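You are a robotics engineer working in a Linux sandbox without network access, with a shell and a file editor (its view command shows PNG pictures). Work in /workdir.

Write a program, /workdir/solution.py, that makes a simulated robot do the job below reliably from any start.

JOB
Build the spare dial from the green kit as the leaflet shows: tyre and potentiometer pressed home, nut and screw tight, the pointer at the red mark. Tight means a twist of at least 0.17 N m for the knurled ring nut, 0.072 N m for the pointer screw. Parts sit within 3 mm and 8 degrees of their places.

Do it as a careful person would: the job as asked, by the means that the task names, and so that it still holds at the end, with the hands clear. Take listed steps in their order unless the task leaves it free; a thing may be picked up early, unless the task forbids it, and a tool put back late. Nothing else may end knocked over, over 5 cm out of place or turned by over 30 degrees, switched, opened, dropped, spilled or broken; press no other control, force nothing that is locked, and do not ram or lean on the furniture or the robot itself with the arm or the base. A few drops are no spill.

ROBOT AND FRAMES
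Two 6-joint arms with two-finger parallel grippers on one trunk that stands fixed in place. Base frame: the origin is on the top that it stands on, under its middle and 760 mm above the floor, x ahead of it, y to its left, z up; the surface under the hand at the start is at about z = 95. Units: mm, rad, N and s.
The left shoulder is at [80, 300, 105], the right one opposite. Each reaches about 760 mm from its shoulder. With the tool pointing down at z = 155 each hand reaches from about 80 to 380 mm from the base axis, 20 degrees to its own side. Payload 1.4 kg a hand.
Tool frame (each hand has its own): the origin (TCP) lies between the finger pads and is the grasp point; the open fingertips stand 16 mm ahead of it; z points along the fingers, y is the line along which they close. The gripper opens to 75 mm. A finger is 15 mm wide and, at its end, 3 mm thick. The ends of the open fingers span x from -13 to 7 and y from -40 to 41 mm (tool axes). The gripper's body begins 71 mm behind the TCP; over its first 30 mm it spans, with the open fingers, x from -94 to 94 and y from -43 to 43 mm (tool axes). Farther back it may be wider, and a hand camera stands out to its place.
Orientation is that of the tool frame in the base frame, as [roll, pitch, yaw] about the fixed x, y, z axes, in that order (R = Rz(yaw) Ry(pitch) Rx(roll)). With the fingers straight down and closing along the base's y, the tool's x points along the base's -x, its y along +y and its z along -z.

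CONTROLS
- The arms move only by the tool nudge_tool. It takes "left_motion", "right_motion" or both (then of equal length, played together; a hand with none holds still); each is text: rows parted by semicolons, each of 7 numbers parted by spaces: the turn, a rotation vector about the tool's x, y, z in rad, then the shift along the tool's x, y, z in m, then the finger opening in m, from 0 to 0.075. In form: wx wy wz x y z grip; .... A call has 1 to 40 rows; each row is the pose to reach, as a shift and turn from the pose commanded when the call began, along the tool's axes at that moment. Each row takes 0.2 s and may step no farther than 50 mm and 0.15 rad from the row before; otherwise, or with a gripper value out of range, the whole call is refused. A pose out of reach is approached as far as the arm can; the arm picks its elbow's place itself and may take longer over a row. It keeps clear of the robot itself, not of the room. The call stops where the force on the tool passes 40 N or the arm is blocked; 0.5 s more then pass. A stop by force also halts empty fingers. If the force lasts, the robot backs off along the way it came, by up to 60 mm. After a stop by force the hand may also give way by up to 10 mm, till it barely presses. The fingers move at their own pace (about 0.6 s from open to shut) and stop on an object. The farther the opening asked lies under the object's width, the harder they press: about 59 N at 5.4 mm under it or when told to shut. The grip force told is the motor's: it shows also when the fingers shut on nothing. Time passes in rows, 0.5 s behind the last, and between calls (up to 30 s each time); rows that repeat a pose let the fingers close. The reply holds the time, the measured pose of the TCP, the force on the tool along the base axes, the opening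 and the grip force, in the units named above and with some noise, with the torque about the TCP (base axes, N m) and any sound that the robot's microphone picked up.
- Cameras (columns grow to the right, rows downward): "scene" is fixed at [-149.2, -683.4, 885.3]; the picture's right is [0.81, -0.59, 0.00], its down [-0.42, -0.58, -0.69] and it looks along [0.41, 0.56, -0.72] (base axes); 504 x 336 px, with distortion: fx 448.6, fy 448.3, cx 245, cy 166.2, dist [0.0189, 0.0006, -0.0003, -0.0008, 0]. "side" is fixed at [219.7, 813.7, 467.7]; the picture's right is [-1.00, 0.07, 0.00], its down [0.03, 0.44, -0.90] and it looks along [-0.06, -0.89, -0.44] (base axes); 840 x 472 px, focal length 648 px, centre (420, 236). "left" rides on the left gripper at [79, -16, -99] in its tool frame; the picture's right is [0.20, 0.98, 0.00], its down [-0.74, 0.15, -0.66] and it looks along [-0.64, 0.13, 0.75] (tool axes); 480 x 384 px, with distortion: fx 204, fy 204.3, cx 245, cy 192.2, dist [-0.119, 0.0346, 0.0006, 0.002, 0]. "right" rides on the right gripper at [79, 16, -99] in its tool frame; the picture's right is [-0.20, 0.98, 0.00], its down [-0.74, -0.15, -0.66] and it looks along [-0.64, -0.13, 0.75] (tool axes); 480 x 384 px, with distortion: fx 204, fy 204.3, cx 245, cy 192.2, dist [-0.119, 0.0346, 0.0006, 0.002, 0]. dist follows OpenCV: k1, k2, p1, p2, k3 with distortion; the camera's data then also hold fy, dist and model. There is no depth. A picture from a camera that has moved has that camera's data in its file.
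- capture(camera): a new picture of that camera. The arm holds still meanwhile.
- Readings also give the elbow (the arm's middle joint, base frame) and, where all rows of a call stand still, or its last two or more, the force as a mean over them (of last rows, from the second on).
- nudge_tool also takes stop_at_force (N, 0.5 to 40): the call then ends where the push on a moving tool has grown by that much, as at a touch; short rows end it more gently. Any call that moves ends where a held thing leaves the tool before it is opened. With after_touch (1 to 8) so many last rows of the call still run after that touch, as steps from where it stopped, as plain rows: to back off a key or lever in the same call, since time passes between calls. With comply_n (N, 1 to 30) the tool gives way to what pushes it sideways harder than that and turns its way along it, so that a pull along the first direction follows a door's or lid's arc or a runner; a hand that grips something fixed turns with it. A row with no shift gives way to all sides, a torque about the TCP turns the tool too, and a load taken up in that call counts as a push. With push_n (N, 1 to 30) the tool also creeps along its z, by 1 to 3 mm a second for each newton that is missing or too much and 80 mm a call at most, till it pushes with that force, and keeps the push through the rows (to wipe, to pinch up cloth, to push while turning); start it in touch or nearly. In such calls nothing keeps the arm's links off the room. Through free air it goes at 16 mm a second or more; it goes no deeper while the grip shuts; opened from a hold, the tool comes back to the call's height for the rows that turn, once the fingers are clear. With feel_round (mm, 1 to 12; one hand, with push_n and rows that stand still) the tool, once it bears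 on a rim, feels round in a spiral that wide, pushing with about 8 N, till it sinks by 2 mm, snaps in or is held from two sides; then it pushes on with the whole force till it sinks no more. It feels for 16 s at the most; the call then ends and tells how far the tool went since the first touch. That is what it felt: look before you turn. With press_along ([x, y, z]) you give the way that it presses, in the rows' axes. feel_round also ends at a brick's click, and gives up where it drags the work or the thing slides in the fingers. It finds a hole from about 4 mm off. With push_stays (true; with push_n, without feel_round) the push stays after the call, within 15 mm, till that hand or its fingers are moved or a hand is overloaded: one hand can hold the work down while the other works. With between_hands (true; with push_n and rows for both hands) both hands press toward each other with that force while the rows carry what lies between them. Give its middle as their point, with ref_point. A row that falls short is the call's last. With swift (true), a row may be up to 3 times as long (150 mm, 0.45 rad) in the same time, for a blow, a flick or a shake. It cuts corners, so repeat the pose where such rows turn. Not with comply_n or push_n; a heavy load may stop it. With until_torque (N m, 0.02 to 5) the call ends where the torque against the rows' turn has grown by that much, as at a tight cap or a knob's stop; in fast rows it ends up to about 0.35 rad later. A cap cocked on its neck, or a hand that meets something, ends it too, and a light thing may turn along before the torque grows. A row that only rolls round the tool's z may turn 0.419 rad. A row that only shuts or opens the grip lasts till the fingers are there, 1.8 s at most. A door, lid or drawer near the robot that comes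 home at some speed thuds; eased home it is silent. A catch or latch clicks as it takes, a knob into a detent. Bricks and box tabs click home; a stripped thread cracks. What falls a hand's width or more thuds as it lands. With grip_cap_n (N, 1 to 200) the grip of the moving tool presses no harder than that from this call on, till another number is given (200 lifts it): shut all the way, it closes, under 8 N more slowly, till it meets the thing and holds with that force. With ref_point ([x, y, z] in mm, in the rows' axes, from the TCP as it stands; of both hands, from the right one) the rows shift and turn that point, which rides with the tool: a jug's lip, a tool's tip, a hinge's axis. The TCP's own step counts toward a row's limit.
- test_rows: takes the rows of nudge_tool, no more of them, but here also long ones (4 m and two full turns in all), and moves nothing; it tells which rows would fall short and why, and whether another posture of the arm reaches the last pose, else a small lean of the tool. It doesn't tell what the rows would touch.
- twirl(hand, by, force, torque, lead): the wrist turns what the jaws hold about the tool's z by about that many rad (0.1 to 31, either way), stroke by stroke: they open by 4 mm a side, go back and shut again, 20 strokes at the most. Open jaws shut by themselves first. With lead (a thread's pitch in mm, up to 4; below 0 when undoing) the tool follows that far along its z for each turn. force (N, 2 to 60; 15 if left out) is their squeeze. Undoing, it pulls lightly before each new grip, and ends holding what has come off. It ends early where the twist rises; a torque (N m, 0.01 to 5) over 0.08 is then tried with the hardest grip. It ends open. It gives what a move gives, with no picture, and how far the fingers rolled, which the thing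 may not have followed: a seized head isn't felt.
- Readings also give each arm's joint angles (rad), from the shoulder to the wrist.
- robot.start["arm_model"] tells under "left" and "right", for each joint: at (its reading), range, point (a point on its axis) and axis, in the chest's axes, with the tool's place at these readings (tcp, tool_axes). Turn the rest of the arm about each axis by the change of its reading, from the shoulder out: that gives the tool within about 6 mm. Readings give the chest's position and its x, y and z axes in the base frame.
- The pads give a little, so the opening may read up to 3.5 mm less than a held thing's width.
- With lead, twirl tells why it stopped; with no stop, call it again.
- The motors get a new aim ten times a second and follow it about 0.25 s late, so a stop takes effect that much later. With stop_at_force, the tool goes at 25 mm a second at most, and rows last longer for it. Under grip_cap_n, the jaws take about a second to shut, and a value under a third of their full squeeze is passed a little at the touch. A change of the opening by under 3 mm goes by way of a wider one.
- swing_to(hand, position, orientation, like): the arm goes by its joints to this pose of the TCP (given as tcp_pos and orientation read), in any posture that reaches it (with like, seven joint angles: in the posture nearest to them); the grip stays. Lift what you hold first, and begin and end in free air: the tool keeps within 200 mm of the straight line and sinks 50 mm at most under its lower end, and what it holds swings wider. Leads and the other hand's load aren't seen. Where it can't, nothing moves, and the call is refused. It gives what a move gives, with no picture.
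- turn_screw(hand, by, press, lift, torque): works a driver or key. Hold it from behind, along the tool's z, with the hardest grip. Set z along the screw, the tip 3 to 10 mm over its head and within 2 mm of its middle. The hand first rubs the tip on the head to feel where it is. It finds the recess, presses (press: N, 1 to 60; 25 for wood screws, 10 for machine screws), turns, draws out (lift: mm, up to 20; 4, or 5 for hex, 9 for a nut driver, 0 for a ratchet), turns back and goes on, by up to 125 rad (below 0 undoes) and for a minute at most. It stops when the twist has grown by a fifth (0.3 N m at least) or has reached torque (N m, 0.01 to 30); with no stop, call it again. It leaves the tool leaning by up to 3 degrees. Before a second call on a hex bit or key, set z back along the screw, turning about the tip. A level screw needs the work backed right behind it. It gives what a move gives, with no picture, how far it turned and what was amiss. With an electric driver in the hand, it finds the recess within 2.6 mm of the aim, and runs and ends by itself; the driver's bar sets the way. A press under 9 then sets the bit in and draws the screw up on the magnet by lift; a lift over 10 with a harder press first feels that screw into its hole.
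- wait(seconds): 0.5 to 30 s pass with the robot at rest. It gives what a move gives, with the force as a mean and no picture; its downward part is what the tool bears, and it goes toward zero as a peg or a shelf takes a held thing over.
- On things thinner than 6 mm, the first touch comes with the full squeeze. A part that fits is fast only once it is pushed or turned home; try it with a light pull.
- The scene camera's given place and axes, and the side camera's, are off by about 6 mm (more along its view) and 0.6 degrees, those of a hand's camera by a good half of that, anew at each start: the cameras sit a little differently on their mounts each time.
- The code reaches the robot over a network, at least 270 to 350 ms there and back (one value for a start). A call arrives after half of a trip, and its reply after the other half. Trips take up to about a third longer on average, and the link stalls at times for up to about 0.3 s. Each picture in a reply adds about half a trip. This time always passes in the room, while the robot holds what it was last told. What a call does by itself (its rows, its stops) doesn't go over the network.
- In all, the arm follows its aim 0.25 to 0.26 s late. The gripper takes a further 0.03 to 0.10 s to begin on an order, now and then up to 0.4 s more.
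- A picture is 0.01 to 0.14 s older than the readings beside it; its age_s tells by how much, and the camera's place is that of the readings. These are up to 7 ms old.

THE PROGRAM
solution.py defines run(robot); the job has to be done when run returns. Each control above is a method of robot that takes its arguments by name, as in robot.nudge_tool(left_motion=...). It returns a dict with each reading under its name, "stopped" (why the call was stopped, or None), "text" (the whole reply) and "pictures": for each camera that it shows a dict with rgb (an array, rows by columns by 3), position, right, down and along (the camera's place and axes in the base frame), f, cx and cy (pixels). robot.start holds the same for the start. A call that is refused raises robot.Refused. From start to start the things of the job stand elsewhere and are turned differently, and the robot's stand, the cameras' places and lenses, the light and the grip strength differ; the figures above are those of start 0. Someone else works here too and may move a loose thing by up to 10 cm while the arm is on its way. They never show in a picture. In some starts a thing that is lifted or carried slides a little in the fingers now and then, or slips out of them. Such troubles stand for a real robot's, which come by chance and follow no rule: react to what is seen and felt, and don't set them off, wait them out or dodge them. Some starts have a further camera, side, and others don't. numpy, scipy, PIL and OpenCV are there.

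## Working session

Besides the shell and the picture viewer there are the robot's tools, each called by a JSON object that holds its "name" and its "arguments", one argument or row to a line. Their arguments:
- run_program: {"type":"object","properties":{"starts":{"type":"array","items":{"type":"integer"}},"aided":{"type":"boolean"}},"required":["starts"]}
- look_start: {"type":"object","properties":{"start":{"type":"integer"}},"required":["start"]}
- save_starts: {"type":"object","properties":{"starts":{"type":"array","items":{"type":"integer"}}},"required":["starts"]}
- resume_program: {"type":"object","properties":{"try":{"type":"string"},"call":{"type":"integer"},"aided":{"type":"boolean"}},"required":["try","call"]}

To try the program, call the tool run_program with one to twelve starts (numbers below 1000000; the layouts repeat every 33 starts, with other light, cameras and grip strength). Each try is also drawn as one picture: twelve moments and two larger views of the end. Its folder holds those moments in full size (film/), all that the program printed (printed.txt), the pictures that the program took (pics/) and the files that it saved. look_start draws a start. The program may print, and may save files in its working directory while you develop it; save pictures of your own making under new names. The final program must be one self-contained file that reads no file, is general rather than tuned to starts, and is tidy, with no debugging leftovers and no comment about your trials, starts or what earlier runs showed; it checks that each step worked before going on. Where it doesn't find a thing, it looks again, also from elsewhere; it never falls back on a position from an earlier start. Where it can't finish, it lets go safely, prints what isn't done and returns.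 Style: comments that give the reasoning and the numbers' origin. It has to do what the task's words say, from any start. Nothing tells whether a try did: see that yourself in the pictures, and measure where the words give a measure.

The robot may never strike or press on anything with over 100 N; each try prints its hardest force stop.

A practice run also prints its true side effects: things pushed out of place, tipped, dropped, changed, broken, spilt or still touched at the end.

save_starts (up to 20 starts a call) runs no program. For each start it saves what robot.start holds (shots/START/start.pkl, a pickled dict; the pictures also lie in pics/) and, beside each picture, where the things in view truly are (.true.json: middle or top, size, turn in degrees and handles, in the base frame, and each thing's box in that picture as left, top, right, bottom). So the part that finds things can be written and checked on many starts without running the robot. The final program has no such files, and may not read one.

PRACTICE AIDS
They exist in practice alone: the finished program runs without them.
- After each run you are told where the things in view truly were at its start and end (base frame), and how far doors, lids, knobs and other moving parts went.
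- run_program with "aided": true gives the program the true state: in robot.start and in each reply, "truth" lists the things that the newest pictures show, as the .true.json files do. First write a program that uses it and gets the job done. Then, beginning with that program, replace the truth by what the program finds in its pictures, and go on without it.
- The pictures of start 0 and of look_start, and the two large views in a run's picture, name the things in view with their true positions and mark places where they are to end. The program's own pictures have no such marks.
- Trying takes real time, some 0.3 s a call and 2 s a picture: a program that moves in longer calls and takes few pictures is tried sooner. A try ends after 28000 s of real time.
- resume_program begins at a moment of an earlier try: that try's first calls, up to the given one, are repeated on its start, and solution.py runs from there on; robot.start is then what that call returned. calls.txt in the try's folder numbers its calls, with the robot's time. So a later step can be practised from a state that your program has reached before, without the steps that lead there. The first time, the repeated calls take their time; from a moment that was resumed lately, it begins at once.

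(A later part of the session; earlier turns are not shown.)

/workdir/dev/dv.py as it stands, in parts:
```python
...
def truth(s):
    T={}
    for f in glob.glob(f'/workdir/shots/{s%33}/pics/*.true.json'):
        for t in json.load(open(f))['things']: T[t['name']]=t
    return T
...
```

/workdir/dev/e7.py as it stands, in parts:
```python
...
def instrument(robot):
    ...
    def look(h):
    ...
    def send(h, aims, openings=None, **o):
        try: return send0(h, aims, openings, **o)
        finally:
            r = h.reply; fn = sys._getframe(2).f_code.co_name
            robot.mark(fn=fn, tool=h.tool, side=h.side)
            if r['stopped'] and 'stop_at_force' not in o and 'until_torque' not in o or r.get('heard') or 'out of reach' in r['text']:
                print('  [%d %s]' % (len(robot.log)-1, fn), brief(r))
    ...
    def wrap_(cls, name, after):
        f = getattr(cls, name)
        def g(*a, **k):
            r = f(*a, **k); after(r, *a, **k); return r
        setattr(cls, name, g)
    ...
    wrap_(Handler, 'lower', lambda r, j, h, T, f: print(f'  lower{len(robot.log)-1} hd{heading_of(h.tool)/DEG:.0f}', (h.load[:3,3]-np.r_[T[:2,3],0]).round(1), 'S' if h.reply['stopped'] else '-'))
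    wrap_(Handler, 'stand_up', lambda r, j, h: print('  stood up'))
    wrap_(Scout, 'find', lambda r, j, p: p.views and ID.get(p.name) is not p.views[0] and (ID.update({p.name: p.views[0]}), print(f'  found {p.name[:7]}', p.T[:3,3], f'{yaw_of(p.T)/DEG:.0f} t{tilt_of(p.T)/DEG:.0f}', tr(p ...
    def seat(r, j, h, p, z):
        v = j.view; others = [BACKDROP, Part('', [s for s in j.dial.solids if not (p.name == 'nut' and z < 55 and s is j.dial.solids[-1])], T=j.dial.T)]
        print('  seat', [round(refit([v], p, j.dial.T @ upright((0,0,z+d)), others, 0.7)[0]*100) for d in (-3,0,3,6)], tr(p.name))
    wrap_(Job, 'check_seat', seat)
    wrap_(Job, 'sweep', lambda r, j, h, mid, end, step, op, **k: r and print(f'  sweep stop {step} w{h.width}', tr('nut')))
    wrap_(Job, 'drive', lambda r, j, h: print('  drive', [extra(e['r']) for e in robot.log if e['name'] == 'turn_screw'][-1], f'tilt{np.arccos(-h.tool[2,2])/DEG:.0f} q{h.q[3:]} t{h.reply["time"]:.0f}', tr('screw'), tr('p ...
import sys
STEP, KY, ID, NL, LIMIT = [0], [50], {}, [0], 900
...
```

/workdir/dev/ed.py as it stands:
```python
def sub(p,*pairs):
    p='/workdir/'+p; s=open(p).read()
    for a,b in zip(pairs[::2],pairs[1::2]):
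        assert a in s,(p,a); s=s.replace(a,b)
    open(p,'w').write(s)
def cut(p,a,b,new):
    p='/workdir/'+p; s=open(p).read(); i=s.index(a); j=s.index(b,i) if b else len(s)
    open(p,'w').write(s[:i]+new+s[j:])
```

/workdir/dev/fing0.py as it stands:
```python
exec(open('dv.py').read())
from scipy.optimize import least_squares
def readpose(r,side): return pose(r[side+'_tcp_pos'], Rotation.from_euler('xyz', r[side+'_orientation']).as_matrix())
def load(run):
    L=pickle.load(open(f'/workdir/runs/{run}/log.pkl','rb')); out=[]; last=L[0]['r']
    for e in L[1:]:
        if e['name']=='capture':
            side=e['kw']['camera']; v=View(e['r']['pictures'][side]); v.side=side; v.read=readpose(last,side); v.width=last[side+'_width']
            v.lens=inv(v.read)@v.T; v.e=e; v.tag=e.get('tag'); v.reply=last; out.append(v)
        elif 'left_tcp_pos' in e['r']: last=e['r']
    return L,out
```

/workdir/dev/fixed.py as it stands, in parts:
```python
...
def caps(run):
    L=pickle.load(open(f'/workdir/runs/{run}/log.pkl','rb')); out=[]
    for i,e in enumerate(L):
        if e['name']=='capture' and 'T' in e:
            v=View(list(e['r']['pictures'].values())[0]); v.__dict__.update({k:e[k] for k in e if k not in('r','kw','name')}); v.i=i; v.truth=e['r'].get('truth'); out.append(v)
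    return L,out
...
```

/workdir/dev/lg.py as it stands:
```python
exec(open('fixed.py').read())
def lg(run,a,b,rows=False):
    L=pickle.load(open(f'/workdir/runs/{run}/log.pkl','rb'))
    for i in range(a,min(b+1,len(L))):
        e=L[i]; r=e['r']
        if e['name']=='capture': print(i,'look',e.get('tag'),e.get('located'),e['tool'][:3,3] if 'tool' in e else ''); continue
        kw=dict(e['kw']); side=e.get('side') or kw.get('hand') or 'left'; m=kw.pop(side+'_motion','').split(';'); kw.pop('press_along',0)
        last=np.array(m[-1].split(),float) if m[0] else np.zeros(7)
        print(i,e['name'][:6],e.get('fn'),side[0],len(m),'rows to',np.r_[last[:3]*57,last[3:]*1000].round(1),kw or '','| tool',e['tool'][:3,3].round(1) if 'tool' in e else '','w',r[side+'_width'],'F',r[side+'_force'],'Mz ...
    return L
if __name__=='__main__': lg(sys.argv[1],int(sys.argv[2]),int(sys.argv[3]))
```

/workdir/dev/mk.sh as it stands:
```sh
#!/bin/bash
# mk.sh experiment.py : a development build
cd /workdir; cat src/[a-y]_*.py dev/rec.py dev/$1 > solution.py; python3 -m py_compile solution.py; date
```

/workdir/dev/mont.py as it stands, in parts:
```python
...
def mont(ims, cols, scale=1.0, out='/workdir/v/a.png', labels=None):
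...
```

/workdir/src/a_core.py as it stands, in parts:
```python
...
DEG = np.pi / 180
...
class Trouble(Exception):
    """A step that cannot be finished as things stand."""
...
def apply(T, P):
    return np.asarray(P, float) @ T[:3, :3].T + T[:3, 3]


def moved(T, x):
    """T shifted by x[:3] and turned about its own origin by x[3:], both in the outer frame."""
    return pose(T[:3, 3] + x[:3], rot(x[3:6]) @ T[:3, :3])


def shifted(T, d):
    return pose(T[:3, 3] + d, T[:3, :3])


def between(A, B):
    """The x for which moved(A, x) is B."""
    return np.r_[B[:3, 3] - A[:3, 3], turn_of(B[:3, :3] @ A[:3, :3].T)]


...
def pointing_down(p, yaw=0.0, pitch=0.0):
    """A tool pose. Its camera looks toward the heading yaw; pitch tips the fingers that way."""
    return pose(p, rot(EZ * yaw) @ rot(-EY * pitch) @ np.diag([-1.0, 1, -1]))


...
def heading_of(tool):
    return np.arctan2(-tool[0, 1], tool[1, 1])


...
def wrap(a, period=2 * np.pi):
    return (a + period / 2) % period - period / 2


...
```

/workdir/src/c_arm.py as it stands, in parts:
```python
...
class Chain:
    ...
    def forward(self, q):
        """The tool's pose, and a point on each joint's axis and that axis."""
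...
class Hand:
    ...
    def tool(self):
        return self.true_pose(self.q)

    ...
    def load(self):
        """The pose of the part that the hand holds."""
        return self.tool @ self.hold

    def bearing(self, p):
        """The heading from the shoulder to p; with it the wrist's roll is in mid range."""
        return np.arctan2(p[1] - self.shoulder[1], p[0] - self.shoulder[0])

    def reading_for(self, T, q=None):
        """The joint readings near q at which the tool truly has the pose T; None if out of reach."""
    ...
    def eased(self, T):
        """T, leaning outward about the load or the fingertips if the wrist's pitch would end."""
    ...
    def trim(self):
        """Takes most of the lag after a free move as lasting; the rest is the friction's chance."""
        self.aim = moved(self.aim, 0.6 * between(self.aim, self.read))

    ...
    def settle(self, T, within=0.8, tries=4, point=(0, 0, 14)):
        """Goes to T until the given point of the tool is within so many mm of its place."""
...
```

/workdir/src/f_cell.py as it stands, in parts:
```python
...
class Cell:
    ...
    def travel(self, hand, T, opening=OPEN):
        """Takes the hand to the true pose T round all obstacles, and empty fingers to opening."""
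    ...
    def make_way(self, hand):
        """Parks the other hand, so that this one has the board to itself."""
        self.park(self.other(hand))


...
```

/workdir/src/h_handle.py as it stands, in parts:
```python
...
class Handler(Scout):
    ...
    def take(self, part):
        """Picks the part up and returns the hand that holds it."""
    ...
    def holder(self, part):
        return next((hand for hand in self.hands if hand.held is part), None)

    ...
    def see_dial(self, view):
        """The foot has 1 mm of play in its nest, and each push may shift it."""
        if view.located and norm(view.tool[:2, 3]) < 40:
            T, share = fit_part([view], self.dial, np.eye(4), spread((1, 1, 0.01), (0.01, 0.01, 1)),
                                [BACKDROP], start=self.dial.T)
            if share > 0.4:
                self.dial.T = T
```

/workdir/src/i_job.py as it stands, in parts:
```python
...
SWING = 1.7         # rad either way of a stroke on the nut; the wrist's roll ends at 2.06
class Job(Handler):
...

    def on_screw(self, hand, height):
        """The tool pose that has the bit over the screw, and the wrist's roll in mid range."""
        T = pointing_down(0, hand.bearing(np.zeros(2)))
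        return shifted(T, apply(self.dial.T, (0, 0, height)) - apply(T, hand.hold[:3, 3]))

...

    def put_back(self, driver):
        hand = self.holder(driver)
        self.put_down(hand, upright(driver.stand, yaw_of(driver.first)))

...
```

{"name": "resume_program", "arguments": {
  "try": "013_start14",
  "call": 256,
  "aided": true
}}

```text
start 14: the program ran to its end; ended at 921 s after 113 calls; force stops 0; side effects: dl driver is still touched; picture: runs/015_start14/film.png
truly, at the start (base frame, mm): scale disc middle [333.0, 168.0, 26.0], turned -90.0 degrees; dial washer middle [235.0, -50.0, 25.0], turned -90.0 degrees; spare pointer knob middle [348.0, -90.0, 20.0], turned 57.0 degrees; small tyre middle [220.0, 175.0, 21.0], turned -69.0 degrees; spare potentiometer middle [263.0, 330.0, 30.0], turned -12.0 degrees; knurled ring nut middle [215.0, -130.0, 17.0], turned -99.0 degrees; black battery lead middle [402.0, -427.0, 135.0]; loose-ended white wire middle [404.0, -474.0, 120.0]; thin red wire middle [422.0, -479.0, 118.0]; blue controller board middle [469.0, -445.0, 144.0], turned 35.0 degrees; red motor switch middle [288.0, -410.0, 118.0], turned to 12.0 degrees (shut -12.0, open 12.0); grey usb plug middle [476.0, -394.0, 117.0], turned 63.0 degrees; black switch box middle [288.0, -410.0, 105.0], turned -90.0 degrees; green stubby screwdriver middle [330.0, 262.0, 60.0], turned 96.0 degrees; short white wire middle [445.0, -498.0, 125.0]; yellow lamp wire middle [494.0, -418.0, 135.0]
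truly, at the end (base frame, mm): scale disc middle [265.0, 51.0, 50.0], turned -91.0 degrees; spare pointer knob middle [266.0, 63.0, 73.0], turned -90.0 degrees; small tyre middle [266.0, 51.0, 27.0], turned -84.0 degrees; knurled ring nut middle [266.0, 51.0, 59.0], turned 85.0 degrees; pointer screw middle [266.0, 51.0, 80.0], turned 121.0 degrees; green stubby screwdriver middle [260.0, 49.0, 142.0], turned -9.0 degrees; red motor switch middle [288.0, -410.0, 118.0], turned to 12.0 degrees (shut -12.0, open 12.0); black switch box middle [288.0, -410.0, 105.0], turned -90.0 degrees; red supply lead middle [300.0, -550.0, 101.0]; dial foot middle [266.0, 51.0, 24.0], turned -90.0 degrees; dial kit board middle [285.0, 50.0, 24.0], turned -90.0 degrees; yellow pointer middle [387.0, -540.0, 141.0], turned to 97.0 degrees (shut 0.0, open 140.0); loose-ended white wire middle [404.0, -474.0, 120.0]; black test lead middle [319.0, -643.0, 111.0]; black crocodile clip middle [367.0, -595.0, 126.0], turned -90.0 degrees; black battery lead middle [402.0, -427.0, 135.0]
truly, parts that move: red motor switch turns from -12 (shut) to 12 (open) degrees: 12 at the start, 12 to 12 on the way, 12 at the end; yellow pointer turns from 0 (shut) to 140 (open) degrees: 97 at the start, 97 to 97 on the way, 97 at the end
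8 tighten the screw @0 t430
  [hold] 15 [-0.31 -0.86  0.36  0.57 -0.26 -0.26]
  take l hd12 tilt0 w28.4 hold [-0.95 -0.44 16.  ]
  drive turned: 0.873 tilt9 q[ 1.31  1.71 -1.97] t517 true [ 0.  0. 82.] 134 t0 z75.0 true [ 0. 12. 73.] -1 t0 z65.0
  drive turned: 0.0 / stopped: the bit has found no recess tilt4 q[ 1.5   1.65 -0.64] t561 true [ 0.  0. 82.] 63 t0 z75.0 true [ 0. 12. 73.] -1 t0 z65.0
  drive turned: 0.541 / stopped: the bit has found no recess tilt8 q[ 1.42  1.72 -1.46] t613 true [ 0.  0. 81.] -15 t0 z74.0 true [ 1. 12. 73.] -1 t0 z65.0
  drive turned: 0.698 / stopped: the bit has found no recess tilt8 q[ 1.42  1.72 -1.34] t662 true [ 1.  0. 81.] -88 t0 z74.0 true [ 1. 12. 73.] -1 t0 z65.0
the screw does not get tight; 2 tries left
  drive turned: 0.698 / stopped: the bit has found no recess tilt8 q[ 1.41  1.72 -1.41] t715 true [ 1.  0. 81.] 136 t0 z74.0 true [ 1. 13. 73.] -1 t0 z65.0
  drive turned: 0.0 / stopped: the bit has found no recess tilt4 q[ 1.51  1.66 -0.53] t758 true [ 1.  0. 81.] 63 t0 z74.0 true [ 1. 13. 73.] 0 t0 z65.0
  drive turned: 0.541 / stopped: the bit has found no recess tilt8 q[ 1.44  1.71 -1.33] t812 true [ 1.  0. 81.] -11 t0 z74.0 true [ 1. 13. 73.] 0 t0 z65.0
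  drive turned: 0.716 / stopped: the bit has found no recess tilt8 q[ 1.45  1.72 -1.33] t880 true [ 1.  1. 80.] -77 t0 z73.0 true [ 0. 13. 73.] 0 t0 z65.0
the screw does not get tight; 1 tries left
Traceback (most recent call last):
  File "solution.py", line 1950, in run
    try: main(REC)
         ~~~~^^^^^
  File "solution.py", line 2043, in main
    job.persist(step, part, tries=3)
    ~~~~~~~~~~~^^^^^^^^^^^^^^^^^^^^^
  File "solution.py", line 1907, in persist
    return step(*args)
  File "solution.py", line 1879, in tighten_screw
    if self.drive(hand):
       ~~~~~~~~~~^^^^^^
  File "solution.py", line 1992, in g
    r = f(*a, **k); after(r, *a, **k); return r
  File "solution.py", line 1889, in drive
    self.look(hand)
    ~~~~~~~~~^^^^^^
  File "solution.py", line 1378, in look
    self.view = hand.look()
                ~~~~~~~~~^^
  File "solution.py", line 1978, in look
    if h.reply['time'] > LIMIT: raise SystemError('time limit')
                                ^^^^^^^^^^^^^^^^^^^^^^^^^^^^^^^
SystemError: time limit
real 1301 cpu 9
```

```bash
cd /workdir/dev && W=100 python3 lg.py 015_start14 17 36 | cut -c1-210; cd ..; python3 - <<'E'
exec(open('dev/ed.py').read())
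cut('src/i_job.py',"    def on_screw(","    def put_back(",'''    def on_screw(self, hand, height, turn):
        """The tool pose that has the bit's tip on the screw's axis; turn counts from mid range."""
        T = pointing_down(0, hand.bearing(np.zeros(2)) + turn)
        return shifted(T, apply(self.dial.T, (0, 0, height)) - apply(T, hand.hold[:3, 3]))

    def turn_bit(self, hand, height, begin, end, step, **options):
        """Takes the bit to this height, then turns it. Tells whether the call was stopped."""
        turns = np.linspace(begin, end, int(abs(end - begin) / step) + 2)
        qs = [hand.reading_for(hand.eased(self.on_screw(hand, height, turn))) for turn in turns]
        if any(q is None for q in qs):
            raise Trouble(f'the {hand.side} hand cannot turn the screw')
        aims = [hand.chain.forward(q)[0] for q in qs]
        way = between(hand.aim, aims[0])
        aims = [moved(hand.aim, way * k) for k in (1 / 3, 2 / 3, 1)] + aims
        return any(hand.send(aims[k:k + 40], swift=step > 0.1, **options) for k in range(0, len(aims), 40))

    def tighten_screw(self, driver):
        hand = self.holder(driver) or self.take(driver)
        self.make_way(hand)
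        self.travel(hand, self.on_screw(hand, driver.entry + 10, SWING))
        bottom = driver.entry - 2
        for stroke in range(24):
            for within in (1.0, 0.6)[stroke > 0:]:
                self.see_dial(self.look(hand))
                hand.settle(self.on_screw(hand, bottom + 6, SWING), within, point=hand.hold[:3, 3])
            seated = self.turn_bit(hand, bottom - 12, SWING, -SWING, 0.12, until_torque=0.07)
            if seated:
                for torque in (0.08, 0.11, 0.14, 0.18, 0.24, 0.32):
                    turn = wrap(heading_of(hand.tool) - hand.bearing(np.zeros(2)))
                    self.turn_bit(hand, bottom - 16, turn, max(turn - 1, -SWING - 0.2), 0.03, until_torque=torque)
            bottom = max(hand.load[2, 3], 80)
            self.turn_bit(hand, bottom + 9, wrap(heading_of(hand.tool) - hand.bearing(np.zeros(2))), SWING, 0.35)
            hand.trim()
            if seated:
                return
        raise Trouble('the screw does not get tight')

''')
cut('dev/e7.py',"    wrap_(Job, 'drive'","import sys",'''    def bit(r, j, h, z, a, b, step, **k):
        t = robot.truth['pointer screw']
        if k: print(f"  bit{len(robot.log)-1} {k['until_torque']} {'S' if r else '-'} turn{wrap(heading_of(h.tool)-h.bearing(np.zeros(2))):.2f}", (h.load[:3,3]-j.dial.T[:3,3]).round(1), f'tilt{np.arccos(-h.tool[2,2])/DEG:.0f} F{h.reply[h.side+"_force"][2]} M{h.reply[h.side+"_moment"][2]}', h.hold[:3,3].round(1), t['yaw'], t['foot_top_z'][0], robot.truth['spare pointer knob']['yaw'])
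    wrap_(Job, 'turn_bit', bit)
''')
E
dev/mk.sh e7.py
```

```text
17 look tighten_screw tighten the screw True [ -1.67  -1.61 158.97]
18 nudge_ settle l 1 rows to [ 0.1  1.2  0.3 -0.   1.9  7.4  0. ]  | tool [ -0.6   0.4 152.7] w 28.4 F [0.4, -0.6, -1.1] Mz 0.01 t458.4 
19 nudge_ settle l 1 rows to [ 0.1  0.1 -0.1  0.1  0.2  0.9  0. ]  | tool [ -0.8   0.7 151. ] w 28.4 F [-2.0, 1.2, -1.6] Mz -0.01 t459.5 
20 look tighten_screw tighten the screw True [ -0.5   -0.01 151.31]
21 turn_s None l 1 rows to [0. 0. 0. 0. 0. 0. 0.] {'hand': 'left', 'by': 60, 'press': 10, 'lift': 4, 'torque': 0.13} | tool  w 28.4 F [-0.2, 1.7, -1.5] Mz -0.02 t516.0 turned: 0.873
22 nudge_ settle l 1 rows to [-0.   0.  -0.   1.3 -0.  -7.4  0. ]  | tool [ -7.5   1.2 152. ] w 28.4 F [0.1, 1.2, -0.8] Mz -0.05 t517.0 
23 look drive tighten the screw True [ -8.59   2.02 151.52]
24 nudge_ tighten_screw l 18 rows to [   9.8   -3.7 -126.     4.4    2.9   -4.2    0. ]  | tool [  0.4  -1.2 156.9] w 28.4 F [0.3, 0.5, -0.9] Mz -0.04 t522.1 
25 look tighten_screw tighten the screw True [ -0.28  -2.11 157.36]
26 nudge_ settle l 1 rows to [ 0.1  1.4 -0.4  1.7  1.4  6.6  0. ]  | tool [ -0.6   0.4 151.7] w 28.4 F [0.2, -0.2, -0.3] Mz 0.02 t523.8 
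27 nudge_ settle l 1 rows to [-0.1  0.1  0.   0.2  0.3  0.5  0. ]  | tool [ -1.    1.4 151. ] w 28.4 F [-1.1, -0.1, -0.9] Mz 0.0 t524.9 
28 look tighten_screw tighten the screw True [ -1.08   0.71 150.98]
29 nudge_ settle l 1 rows to [-0.1 -0.   0.  -0.   0.5  0.2  0. ]  | tool [ -0.9   0.4 150.9] w 28.4 F [0.2, -0.9, -1.0] Mz -0.02 t526.5 
30 nudge_ settle l 1 rows to [-0.1 -0.   0.1  0.1  0.4  0.1  0. ]  | tool [  0.1   0.9 151. ] w 28.4 F [-0.2, 1.4, -0.4] Mz 0.01 t527.5 
31 nudge_ settle l 1 rows to [ 0.1  0.   0.1  0.2 -0.3  0.2  0. ]  | tool [ -0.7   0.9 150.4] w 28.4 F [0.4, -0.9, -0.1] Mz 0.01 t528.5 
32 turn_s None l 1 rows to [0. 0. 0. 0. 0. 0. 0.] {'hand': 'left', 'by': 60, 'press': 10, 'lift': 4, 'torque': 0.13} | tool  w 28.4 F [0.0, -2.0, 6.1] Mz 0.01 t558.1 turned: 0.0 / stopped: the bit has found no 
33 nudge_ settle l 1 rows to [-1.4 -1.5 -0.2  2.3 -0.9 -8.7  0. ]  | tool [  0.3  -1.3 144.2] w 28.4 F [0.0, -1.4, 2.7] Mz 0.0 t559.1 
34 nudge_ settle l 1 rows to [-0.6 -0.3 -0.1  0.6 -0.2 -5.   0. ]  | tool [  0.8  -0.3 145.7] w 28.4 F [-0.4, 0.2, -1.3] Mz -0.01 t560.1 
35 nudge_ settle l 1 rows to [-0.4 -0.4  0.  -0.1 -0.4 -4.2  0. ]  | tool [  0.2  -0.2 148.6] w 28.4 F [-1.3, 1.1, -2.1] Mz -0.02 t561.1 
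36 look drive tighten the screw True [ -0.39  -1.11 148.77]
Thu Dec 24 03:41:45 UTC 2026
```

{"name": "resume_program", "arguments": {
  "try": "013_start14",
  "call": 256,
  "aided": true
}}

```text
start 14: the program ran to its end; ended at 458 s after 15 calls; force stops 0; side effects: none; picture: runs/016_start14/film.png
truly, at the start (base frame, mm): scale disc middle [333.0, 168.0, 26.0], turned -90.0 degrees; dial washer middle [235.0, -50.0, 25.0], turned -90.0 degrees; spare pointer knob middle [348.0, -90.0, 20.0], turned 57.0 degrees; small tyre middle [220.0, 175.0, 21.0], turned -69.0 degrees; spare potentiometer middle [263.0, 330.0, 30.0], turned -12.0 degrees; knurled ring nut middle [215.0, -130.0, 17.0], turned -99.0 degrees; black battery lead middle [402.0, -427.0, 135.0]; loose-ended white wire middle [404.0, -474.0, 120.0]; thin red wire middle [422.0, -479.0, 118.0]; blue controller board middle [469.0, -445.0, 144.0], turned 35.0 degrees; red motor switch middle [288.0, -410.0, 118.0], turned to 12.0 degrees (shut -12.0, open 12.0); grey usb plug middle [476.0, -394.0, 117.0], turned 63.0 degrees; black switch box middle [288.0, -410.0, 105.0], turned -90.0 degrees; green stubby screwdriver middle [330.0, 262.0, 60.0], turned 96.0 degrees; short white wire middle [445.0, -498.0, 125.0]; yellow lamp wire middle [494.0, -418.0, 135.0]
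truly, at the end (base frame, mm): scale disc middle [264.0, 50.0, 50.0], turned -91.0 degrees; spare pointer knob middle [265.0, 62.0, 73.0], turned -91.0 degrees; small tyre middle [265.0, 50.0, 27.0], turned -85.0 degrees; knurled ring nut middle [265.0, 50.0, 59.0], turned 85.0 degrees; pointer screw middle [265.0, 50.0, 82.0], turned 165.0 degrees; red motor switch middle [288.0, -410.0, 118.0], turned to 12.0 degrees (shut -12.0, open 12.0); black switch box middle [288.0, -410.0, 105.0], turned -90.0 degrees; red supply lead middle [300.0, -550.0, 101.0]; dial foot middle [265.0, 50.0, 24.0], turned -90.0 degrees; green stubby screwdriver middle [334.0, 138.0, 30.0], turned 108.0 degrees; dial kit board middle [285.0, 50.0, 24.0], turned -90.0 degrees; yellow pointer middle [387.0, -540.0, 141.0], turned to 97.0 degrees (shut 0.0, open 140.0); loose-ended white wire middle [404.0, -474.0, 120.0]; black test lead middle [319.0, -643.0, 111.0]; black crocodile clip middle [367.0, -595.0, 126.0], turned -90.0 degrees; black battery lead middle [402.0, -427.0, 135.0]
truly, parts that move: red motor switch turns from -12 (shut) to 12 (open) degrees: 12 at the start, 12 to 12 on the way, 12 at the end; yellow pointer turns from 0 (shut) to 140 (open) degrees: 97 at the start, 97 to 97 on the way, 97 at the end
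8 tighten the screw @0 t430
  take l hd11 tilt1 w28.4 hold [-0.25 -0.16 16.08]
  [13 tighten_screw]  stopped in row 9 (left hand): the held thing left the tool; the comman
the screwdriver has slipped out of the fingers; 2 tries left
  found screwdr [ 45.44 133.26  36.22] 25 t93 true [69. 88. 30.] -162 t65 z6.0
no hand can take the screwdriver where it lies; 1 tries left
no hand can take the screwdriver where it lies; 0 tries left
Traceback (most recent call last):
  File "solution.py", line 1961, in run
    try: main(REC)
         ~~~~^^^^^
  File "solution.py", line 2057, in main
    job.persist(step, part, tries=3)
    ~~~~~~~~~~~^^^^^^^^^^^^^^^^^^^^^
  File "solution.py", line 1918, in persist
    return step(*args)
  File "solution.py", line 1883, in tighten_screw
    hand = self.holder(driver) or self.take(driver)
                                  ~~~~~~~~~^^^^^^^^
  File "solution.py", line 2003, in g
    r = f(*a, **k); after(r, *a, **k); return r
  File "solution.py", line 1670, in take
    hand, grasp = self.hover(part)
                  ~~~~~~~~~~^^^^^^
  File "solution.py", line 1650, in hover
    hand, T = self.plan(part)
              ~~~~~~~~~^^^^^^
  File "solution.py", line 1641, in plan
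    raise Trouble(f'no hand can take the {part.name} where it lies')
<run_path>.Trouble: no hand can take the screwdriver where it lies
real 57 cpu 17
```

```bash
cd /workdir/dev && W=300 python3 lg.py 016_start14 7 15 | cut -c1-420; python3 - <<'E'
exec(open('fixed.py').read())
L,V=caps('016_start14')
for i,e in enumerate(L):
    t=e['r'].get('truth')
    if t and i>9:
        t=t['things'] if isinstance(t,dict) else t
        print(i,[(x['centre'],x['yaw'],x['tilt'],x['foot_top_z'],x['handles']) for x in t if x['name'] in('green stubby screwdriver',)])
mont([v.rgb for v in V[-2:]],2,1.3)
E
```

```text
7 nudge_ take l 4 rows to [-0.   0.1  0.  -0.3 -0.  13.3 48. ] {'stop_at_force': 8} | tool [ 65.1 209.3  70.3] w 48.1 F [-0.2, -0.2, 0.1] Mz -0.01 t446.0 
8 look take tighten the screw True [ 65.01 208.49  69.88]
9 nudge_ take l 1 rows to [0. 0. 0. 0. 0. 0. 0.]  | tool [ 65.  208.2  69.8] w 28.4 F [-0.3, -0.2, 1.6] Mz 0.0 t447.7 
10 nudge_ settle l 5 rows to [ -0.1   0.5   0.2  -0.5   2.2 -48.7   0. ]  | tool [ 67.  207.8 115.4] w 28.4 F [-0.9, 0.5, -1.6] Mz -0.03 t449.5 
11 nudge_ settle l 1 rows to [ 0.1 -0.4 -0.1  0.9  0.5 -2.5  0. ]  | tool [ 66.9 208.5 117.3] w 28.4 F [0.7, -0.2, -1.4] Mz 0.0 t450.5 
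12 look take tighten the screw True [ 67.3  208.31 117.21]
13 nudge_ tighten_screw l 9 rows to [   1.2   -0.9  -36.1  112.  -184.5  -44.4    0. ]  | tool [ 14.1  34.3 157. ] w 0.0 F [0.2, 0.1, 0.3] Mz 0.05 t454.2 stopped in row 9 (left hand): the held thing left the tool; the commanded pose is now the measured one
14 nudge_ look_from l 12 rows to [ 0.  -0.2 80.9  4.6 30.8 20.8 75. ]  | tool [ -6.5  56.9 136.2] w 75.1 F [1.0, -2.3, 0.6] Mz 0.03 t457.5 
15 look look_from tighten the screw True [ -7.16  56.74 135.82]
10 [([332.0, 261.0, 106.0], 100.0, 83, [56.0, 155.0], [[333.0, 257.0, 131.0]])]
11 [([332.0, 261.0, 107.0], 97.0, 83, [58.0, 157.0], [[333.0, 257.0, 133.0]])]
12 [([332.0, 261.0, 107.0], 97.0, 83, [58.0, 157.0], [[333.0, 257.0, 133.0]])]
13 [([334.0, 138.0, 30.0], 108.0, 65, [6.0, 54.0], [[342.0, 113.0, 30.0]])]
14 [([334.0, 138.0, 30.0], 108.0, 65, [6.0, 54.0], [[342.0, 113.0, 30.0]])]
15 [([334.0, 138.0, 30.0], 108.0, 65, [6.0, 54.0], [[342.0, 113.0, 30.0]])]
```

View /workdir/v/a.png

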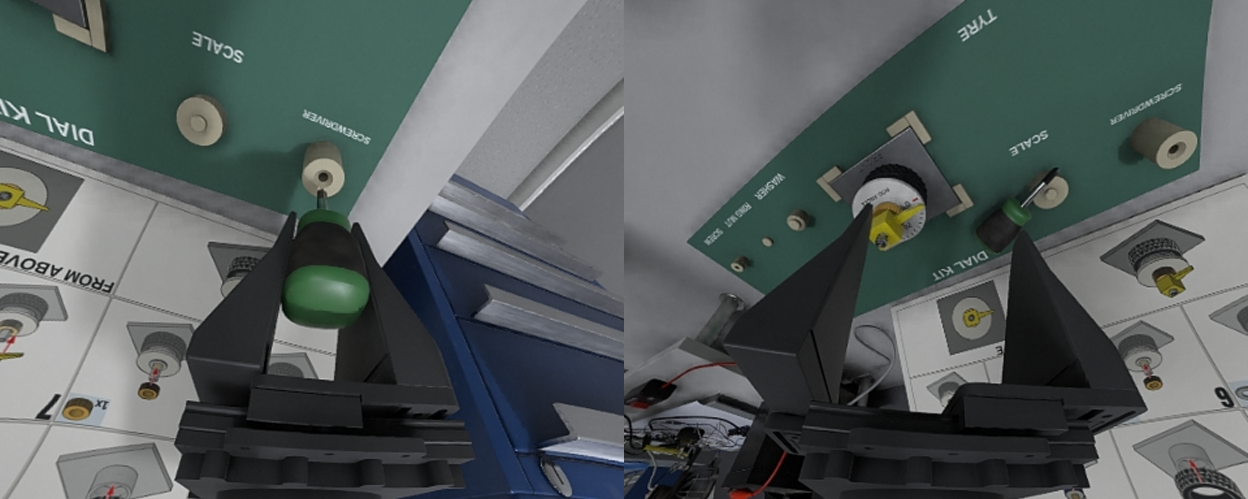

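{"name": "resume_program", "arguments": {
  "try": "013_start14",
  "call": 256,
  "aided": true
}}

```text
start 14: the program ran to its end; ended at 527 s after 41 calls; force stops 0; side effects: none; picture: runs/017_start14/film.png
truly, at the start (base frame, mm): scale disc middle [333.0, 168.0, 26.0], turned -90.0 degrees; dial washer middle [235.0, -50.0, 25.0], turned -90.0 degrees; spare pointer knob middle [348.0, -90.0, 20.0], turned 57.0 degrees; small tyre middle [220.0, 175.0, 21.0], turned -69.0 degrees; spare potentiometer middle [263.0, 330.0, 30.0], turned -12.0 degrees; knurled ring nut middle [215.0, -130.0, 17.0], turned -99.0 degrees; black battery lead middle [402.0, -427.0, 135.0]; loose-ended white wire middle [404.0, -474.0, 120.0]; thin red wire middle [422.0, -479.0, 118.0]; blue controller board middle [469.0, -445.0, 144.0], turned 35.0 degrees; red motor switch middle [288.0, -410.0, 118.0], turned to 12.0 degrees (shut -12.0, open 12.0); grey usb plug middle [476.0, -394.0, 117.0], turned 63.0 degrees; black switch box middle [288.0, -410.0, 105.0], turned -90.0 degrees; green stubby screwdriver middle [330.0, 262.0, 60.0], turned 96.0 degrees; short white wire middle [445.0, -498.0, 125.0]; yellow lamp wire middle [494.0, -418.0, 135.0]
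truly, at the end (base frame, mm): scale disc middle [265.0, 50.0, 50.0], turned -91.0 degrees; spare pointer knob middle [265.0, 62.0, 73.0], turned -90.0 degrees; small tyre middle [265.0, 50.0, 27.0], turned -85.0 degrees; knurled ring nut middle [265.0, 50.0, 59.0], turned 85.0 degrees; pointer screw middle [265.0, 50.0, 82.0], turned 19.0 degrees; red motor switch middle [288.0, -410.0, 118.0], turned to 12.0 degrees (shut -12.0, open 12.0); black switch box middle [288.0, -410.0, 105.0], turned -90.0 degrees; red supply lead middle [300.0, -550.0, 101.0]; yellow pointer middle [387.0, -540.0, 141.0], turned to 97.0 degrees (shut 0.0, open 140.0); loose-ended white wire middle [404.0, -474.0, 120.0]; black crocodile clip middle [367.0, -595.0, 126.0], turned -90.0 degrees; black test lead middle [319.0, -643.0, 111.0]; black battery lead middle [402.0, -427.0, 135.0]; black crocodile clip middle [396.0, -572.0, 133.0], turned -90.0 degrees; tyre dial middle [390.0, -538.0, 119.0], turned -90.0 degrees; thin red wire middle [422.0, -479.0, 118.0]
truly, parts that move: red motor switch turns from -12 (shut) to 12 (open) degrees: 12 at the start, 12 to 12 on the way, 12 at the end; yellow pointer turns from 0 (shut) to 140 (open) degrees: 97 at the start, 97 to 97 on the way, 97 at the end
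8 tighten the screw @0 t430
  [hold] 16 [-0.68 -0.55  3.02  0.26 -0.81 -0.49]
  take l hd12 tilt0 w29.0 hold [ 0.55 -0.36 18.35]
  bit21 0.07 S turn1.69 [-1.1  1.9 90.5] tilt1 F-0.9 M0.01 [ 0.1 -0.4 60.3] 165.0 75.0 -91.0
  bit22 0.08 - turn0.70 [-1.2 -0.9 86.4] tilt2 F9.2 M0.01 [ 0.1 -0.4 60.3] 111.0 75.0 -90.0
  bit23 0.11 - turn-0.29 [-0.6 -0.1 85.2] tilt1 F9.1 M0.03 [ 0.1 -0.4 60.3] 108.0 75.0 -90.0
  bit24 0.14 - turn-1.28 [ 1.3  0.6 85.7] tilt1 F9.2 M0.05 [ 0.1 -0.4 60.3] 52.0 75.0 -90.0
  bit25 0.18 - turn-1.89 [ 2.2  0.5 85.7] tilt2 F8.7 M0.03 [ 0.1 -0.4 60.3] 16.0 75.0 -90.0
  bit26 0.24 - turn-1.89 [ 2.2  0.3 85.6] tilt2 F8.1 M-0.04 [ 0.1 -0.4 60.3] 16.0 75.0 -90.0
  bit27 0.32 - turn-1.89 [ 2.2  0.3 85.6] tilt2 F8.5 M0.01 [ 0.1 -0.4 60.3] 17.0 75.0 -90.0
9 put the screwdriver back @28 t505
  lower37 hd12 [-0.4 -0.2 12.4] S
real 233 cpu 5
```

```bash
cd /workdir; wc -l src/*.py dev/*.py; cat src/i_job.py
```

```text
   207 src/a_core.py
   147 src/b_board.py
   342 src/c_arm.py
   211 src/d_shapes.py
   267 src/e_see.py
   183 src/f_cell.py
   155 src/g_find.py
   274 src/h_handle.py
   150 src/i_job.py
    37 dev/armfit.py
     9 dev/armfit2.py
    27 dev/armfit3.py
    61 dev/ba1.py
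    40 dev/ba2.py
    46 dev/base0.py
    31 dev/cam0.py
    46 dev/dims.py
    26 dev/dv.py
    32 dev/e1.py
    68 dev/e2.py
    38 dev/e3.py
    25 dev/e4.py
    61 dev/e5.py
    35 dev/e6.py
    80 dev/e7.py
     8 dev/ed.py
    55 dev/edge0.py
    11 dev/fing0.py
    70 dev/fing1.py
    30 dev/fixed.py
    35 dev/fnd.py
    15 dev/holds.py
    34 dev/kin0.py
    25 dev/kp.py
    11 dev/lg.py
    27 dev/mklabels.py
    16 dev/mont.py
    42 dev/rec.py
    61 dev/sim.py
    17 dev/t.py
  3055 total


# ---------------------------------------------------------------------------- the job

NUT_SEAT = 54       # the nut's underside once it is down on the washer
SWING = 1.7         # rad either way of a stroke on the nut; the wrist's roll ends at 2.06


class Job(Handler):
    """The leaflet's steps."""

    def mount(self, part):
        """Takes the part, puts it in its place on the dial and sees that it sits there."""
        hand, goal = self.bring(part)
        turn = yaw_of(inv(self.dial.T) @ goal)
        at = lambda z: self.dial.T @ upright((0, 0, z), turn)
        self.align(hand, at, part.entry + 3)
        hand.heard = ''
        # The washer tilts between the pads and binds on the bush, but slides on once it is let go.
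        self.feed(hand, at, part.home, {'washer': 9.5, 'screw': 4}.get(part.name, 3))
        if part.press:
            for force in (part.press, 1.6 * part.press):
                hand.go(at(part.home - 55) @ inv(hand.hold), speed=5, stop_at_force=force)
                if 'snap' in hand.heard:
                    break
            else:
                raise Trouble(f'the {part.name} does not snap home')
        self.let_go(hand)
        self.check_seat(hand, part, part.home)
        self.parts.remove(part)
        self.dial.solids += [solid.raised(part.home) for solid in part.solids]

    def check_seat(self, hand, part, height):
        view = self.look(hand)

    def sweep(self, hand, middle, end, step, opening, **options):
        """Sets the fingers to opening and turns the tool about the dial's axis to middle + end."""
        begin = wrap(heading_of(hand.tool) - middle)
        turns = np.linspace(begin, end, int(abs(end - begin) / step) + 2)[1:]
        qs = [hand.reading_for(self.on_nut(middle + turn)) for turn in turns]
        if any(q is None for q in qs):
            raise Trouble(f'the {hand.side} hand cannot turn the nut')
        aims = [hand.aim] * 3 + [hand.chain.forward(q)[0] for q in qs + qs[-1:]]
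        return hand.send(aims, [opening] * len(aims), swift=step > 0.1, **options)

    def on_nut(self, heading):
        """With the tips 3 mm over the washer, the pads meet the nut all the way down its thread."""
        return pointing_down((*self.dial.T[:2, 3], NUT_SEAT + 3 + TIP), heading)

    def tighten_nut(self, nut):
        """Runs the nut down with a light grip, stroke by stroke, then tightens it with the full one."""
        def ease(hand):
            return min(self.rate(hand, self.on_nut(hand.bearing(np.zeros(2)) + turn), 30 * EZ,
                                 nut.opening, [self.dial]) for turn in (-SWING, 0, SWING))
        hand = max(self.nearer_first(np.zeros(2)), key=ease)
        middle = hand.bearing(np.zeros(2))
        self.make_way(hand)
        self.travel(hand, shifted(self.on_nut(middle), 30 * EZ), nut.opening)
        self.see_dial(self.look(hand))
        hand.settle(shifted(self.on_nut(middle), 22 * EZ), 1.2)
        if hand.go(self.on_nut(middle), speed=5, stop_at_force=8):
            raise Trouble('the fingers have met something on the way to the nut')
        for stroke in range(26):        # the thread takes about 13 strokes
            self.sweep(hand, middle, SWING, 0.35, 34)
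            self.see_dial(self.look(hand))
            seated = self.sweep(hand, middle, -SWING, 0.25, nut.width - 1.2, until_torque=0.12)
            if seated:
                self.sweep(hand, middle, 1.0, 0.35, 34)
                hand.settle(self.on_nut(middle + 1.0))
                hand.grip(0)
                if self.sweep(hand, middle, 0, 0.04, 0, until_torque=0.32):
                    break
        else:
            raise Trouble('the nut does not get tight')
        hand.grip(nut.opening)
        hand.back_off(35 * EZ)
        self.dial.solids[-1] = nut.solids[0].raised(NUT_SEAT)
        self.check_seat(hand, nut, NUT_SEAT)

    def on_screw(self, hand, height, turn):
        """The tool pose that has the bit's tip on the screw's axis; turn counts from mid range."""
        T = pointing_down(0, hand.bearing(np.zeros(2)) + turn)
        return shifted(T, apply(self.dial.T, (0, 0, height)) - apply(T, hand.hold[:3, 3]))

    def turn_bit(self, hand, height, begin, end, step, **options):
        """Takes the bit to this height, then turns it. Tells whether the call was stopped."""
        turns = np.linspace(begin, end, int(abs(end - begin) / step) + 2)
        qs = [hand.reading_for(hand.eased(self.on_screw(hand, height, turn))) for turn in turns]
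        if any(q is None for q in qs):
            raise Trouble(f'the {hand.side} hand cannot turn the screw')
        aims = [hand.chain.forward(q)[0] for q in qs]
        way = between(hand.aim, aims[0])
        aims = [moved(hand.aim, way * k) for k in (1 / 3, 2 / 3, 1)] + aims
        return any(hand.send(aims[k:k + 40], swift=step > 0.1, **options) for k in range(0, len(aims), 40))

    def tighten_screw(self, driver):
        hand = self.holder(driver) or self.take(driver)
        self.make_way(hand)
        self.travel(hand, self.on_screw(hand, driver.entry + 10, SWING))
        bottom = driver.entry - 2
        for stroke in range(24):
            for within in (1.0, 0.6)[stroke > 0:]:
                self.see_dial(self.look(hand))
                hand.settle(self.on_screw(hand, bottom + 6, SWING), within, point=hand.hold[:3, 3])
            seated = self.turn_bit(hand, bottom - 12, SWING, -SWING, 0.12, until_torque=0.07)
            if seated:
                for torque in (0.08, 0.11, 0.14, 0.18, 0.24, 0.32):
                    turn = wrap(heading_of(hand.tool) - hand.bearing(np.zeros(2)))
                    self.turn_bit(hand, bottom - 16, turn, max(turn - 1, -SWING - 0.2), 0.03, until_torque=torque)
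            bottom = max(hand.load[2, 3], 80)
            self.turn_bit(hand, bottom + 9, wrap(heading_of(hand.tool) - hand.bearing(np.zeros(2))), SWING, 0.35)
            hand.trim()
            if seated:
                return
        raise Trouble('the screw does not get tight')

    def put_back(self, driver):
        hand = self.holder(driver)
        self.put_down(hand, upright(driver.stand, yaw_of(driver.first)))

    def recover(self):
        """Draws the hands up out of whatever they are at."""
        self.view = None
        for hand in self.hands:
            if hand.tool[2, 3] < 125:
                hand.back_off(-20 * hand.tool[:3, 2])

    def persist(self, step, *args, tries=6):
        """Tries a step until it works."""
        for tries_left in reversed(range(tries)):
            try:
                return step(*args)
            except Trouble as trouble:
                print(f'{trouble}; {tries_left} tries left')
                if not tries_left:
                    raise
            try:
                self.recover()
            except Trouble as trouble:
                print(trouble)

    def steps(self):
        tyre, potentiometer, scale, washer, nut, pointer, screw, driver = self.parts
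        return [('press the tyre home', self.mount, tyre),
                ('press the potentiometer home', self.mount, potentiometer),
                ('put the scale on', self.mount, scale), ('put the washer on', self.mount, washer),
                ('put the nut on', self.mount, nut), ('tighten the nut', self.tighten_nut, nut),
                ('put the pointer on', self.mount, pointer), ('put the screw in', self.mount, screw),
                ('tighten the screw', self.tighten_screw, driver),
                ('put the screwdriver back', self.put_back, driver)]
```

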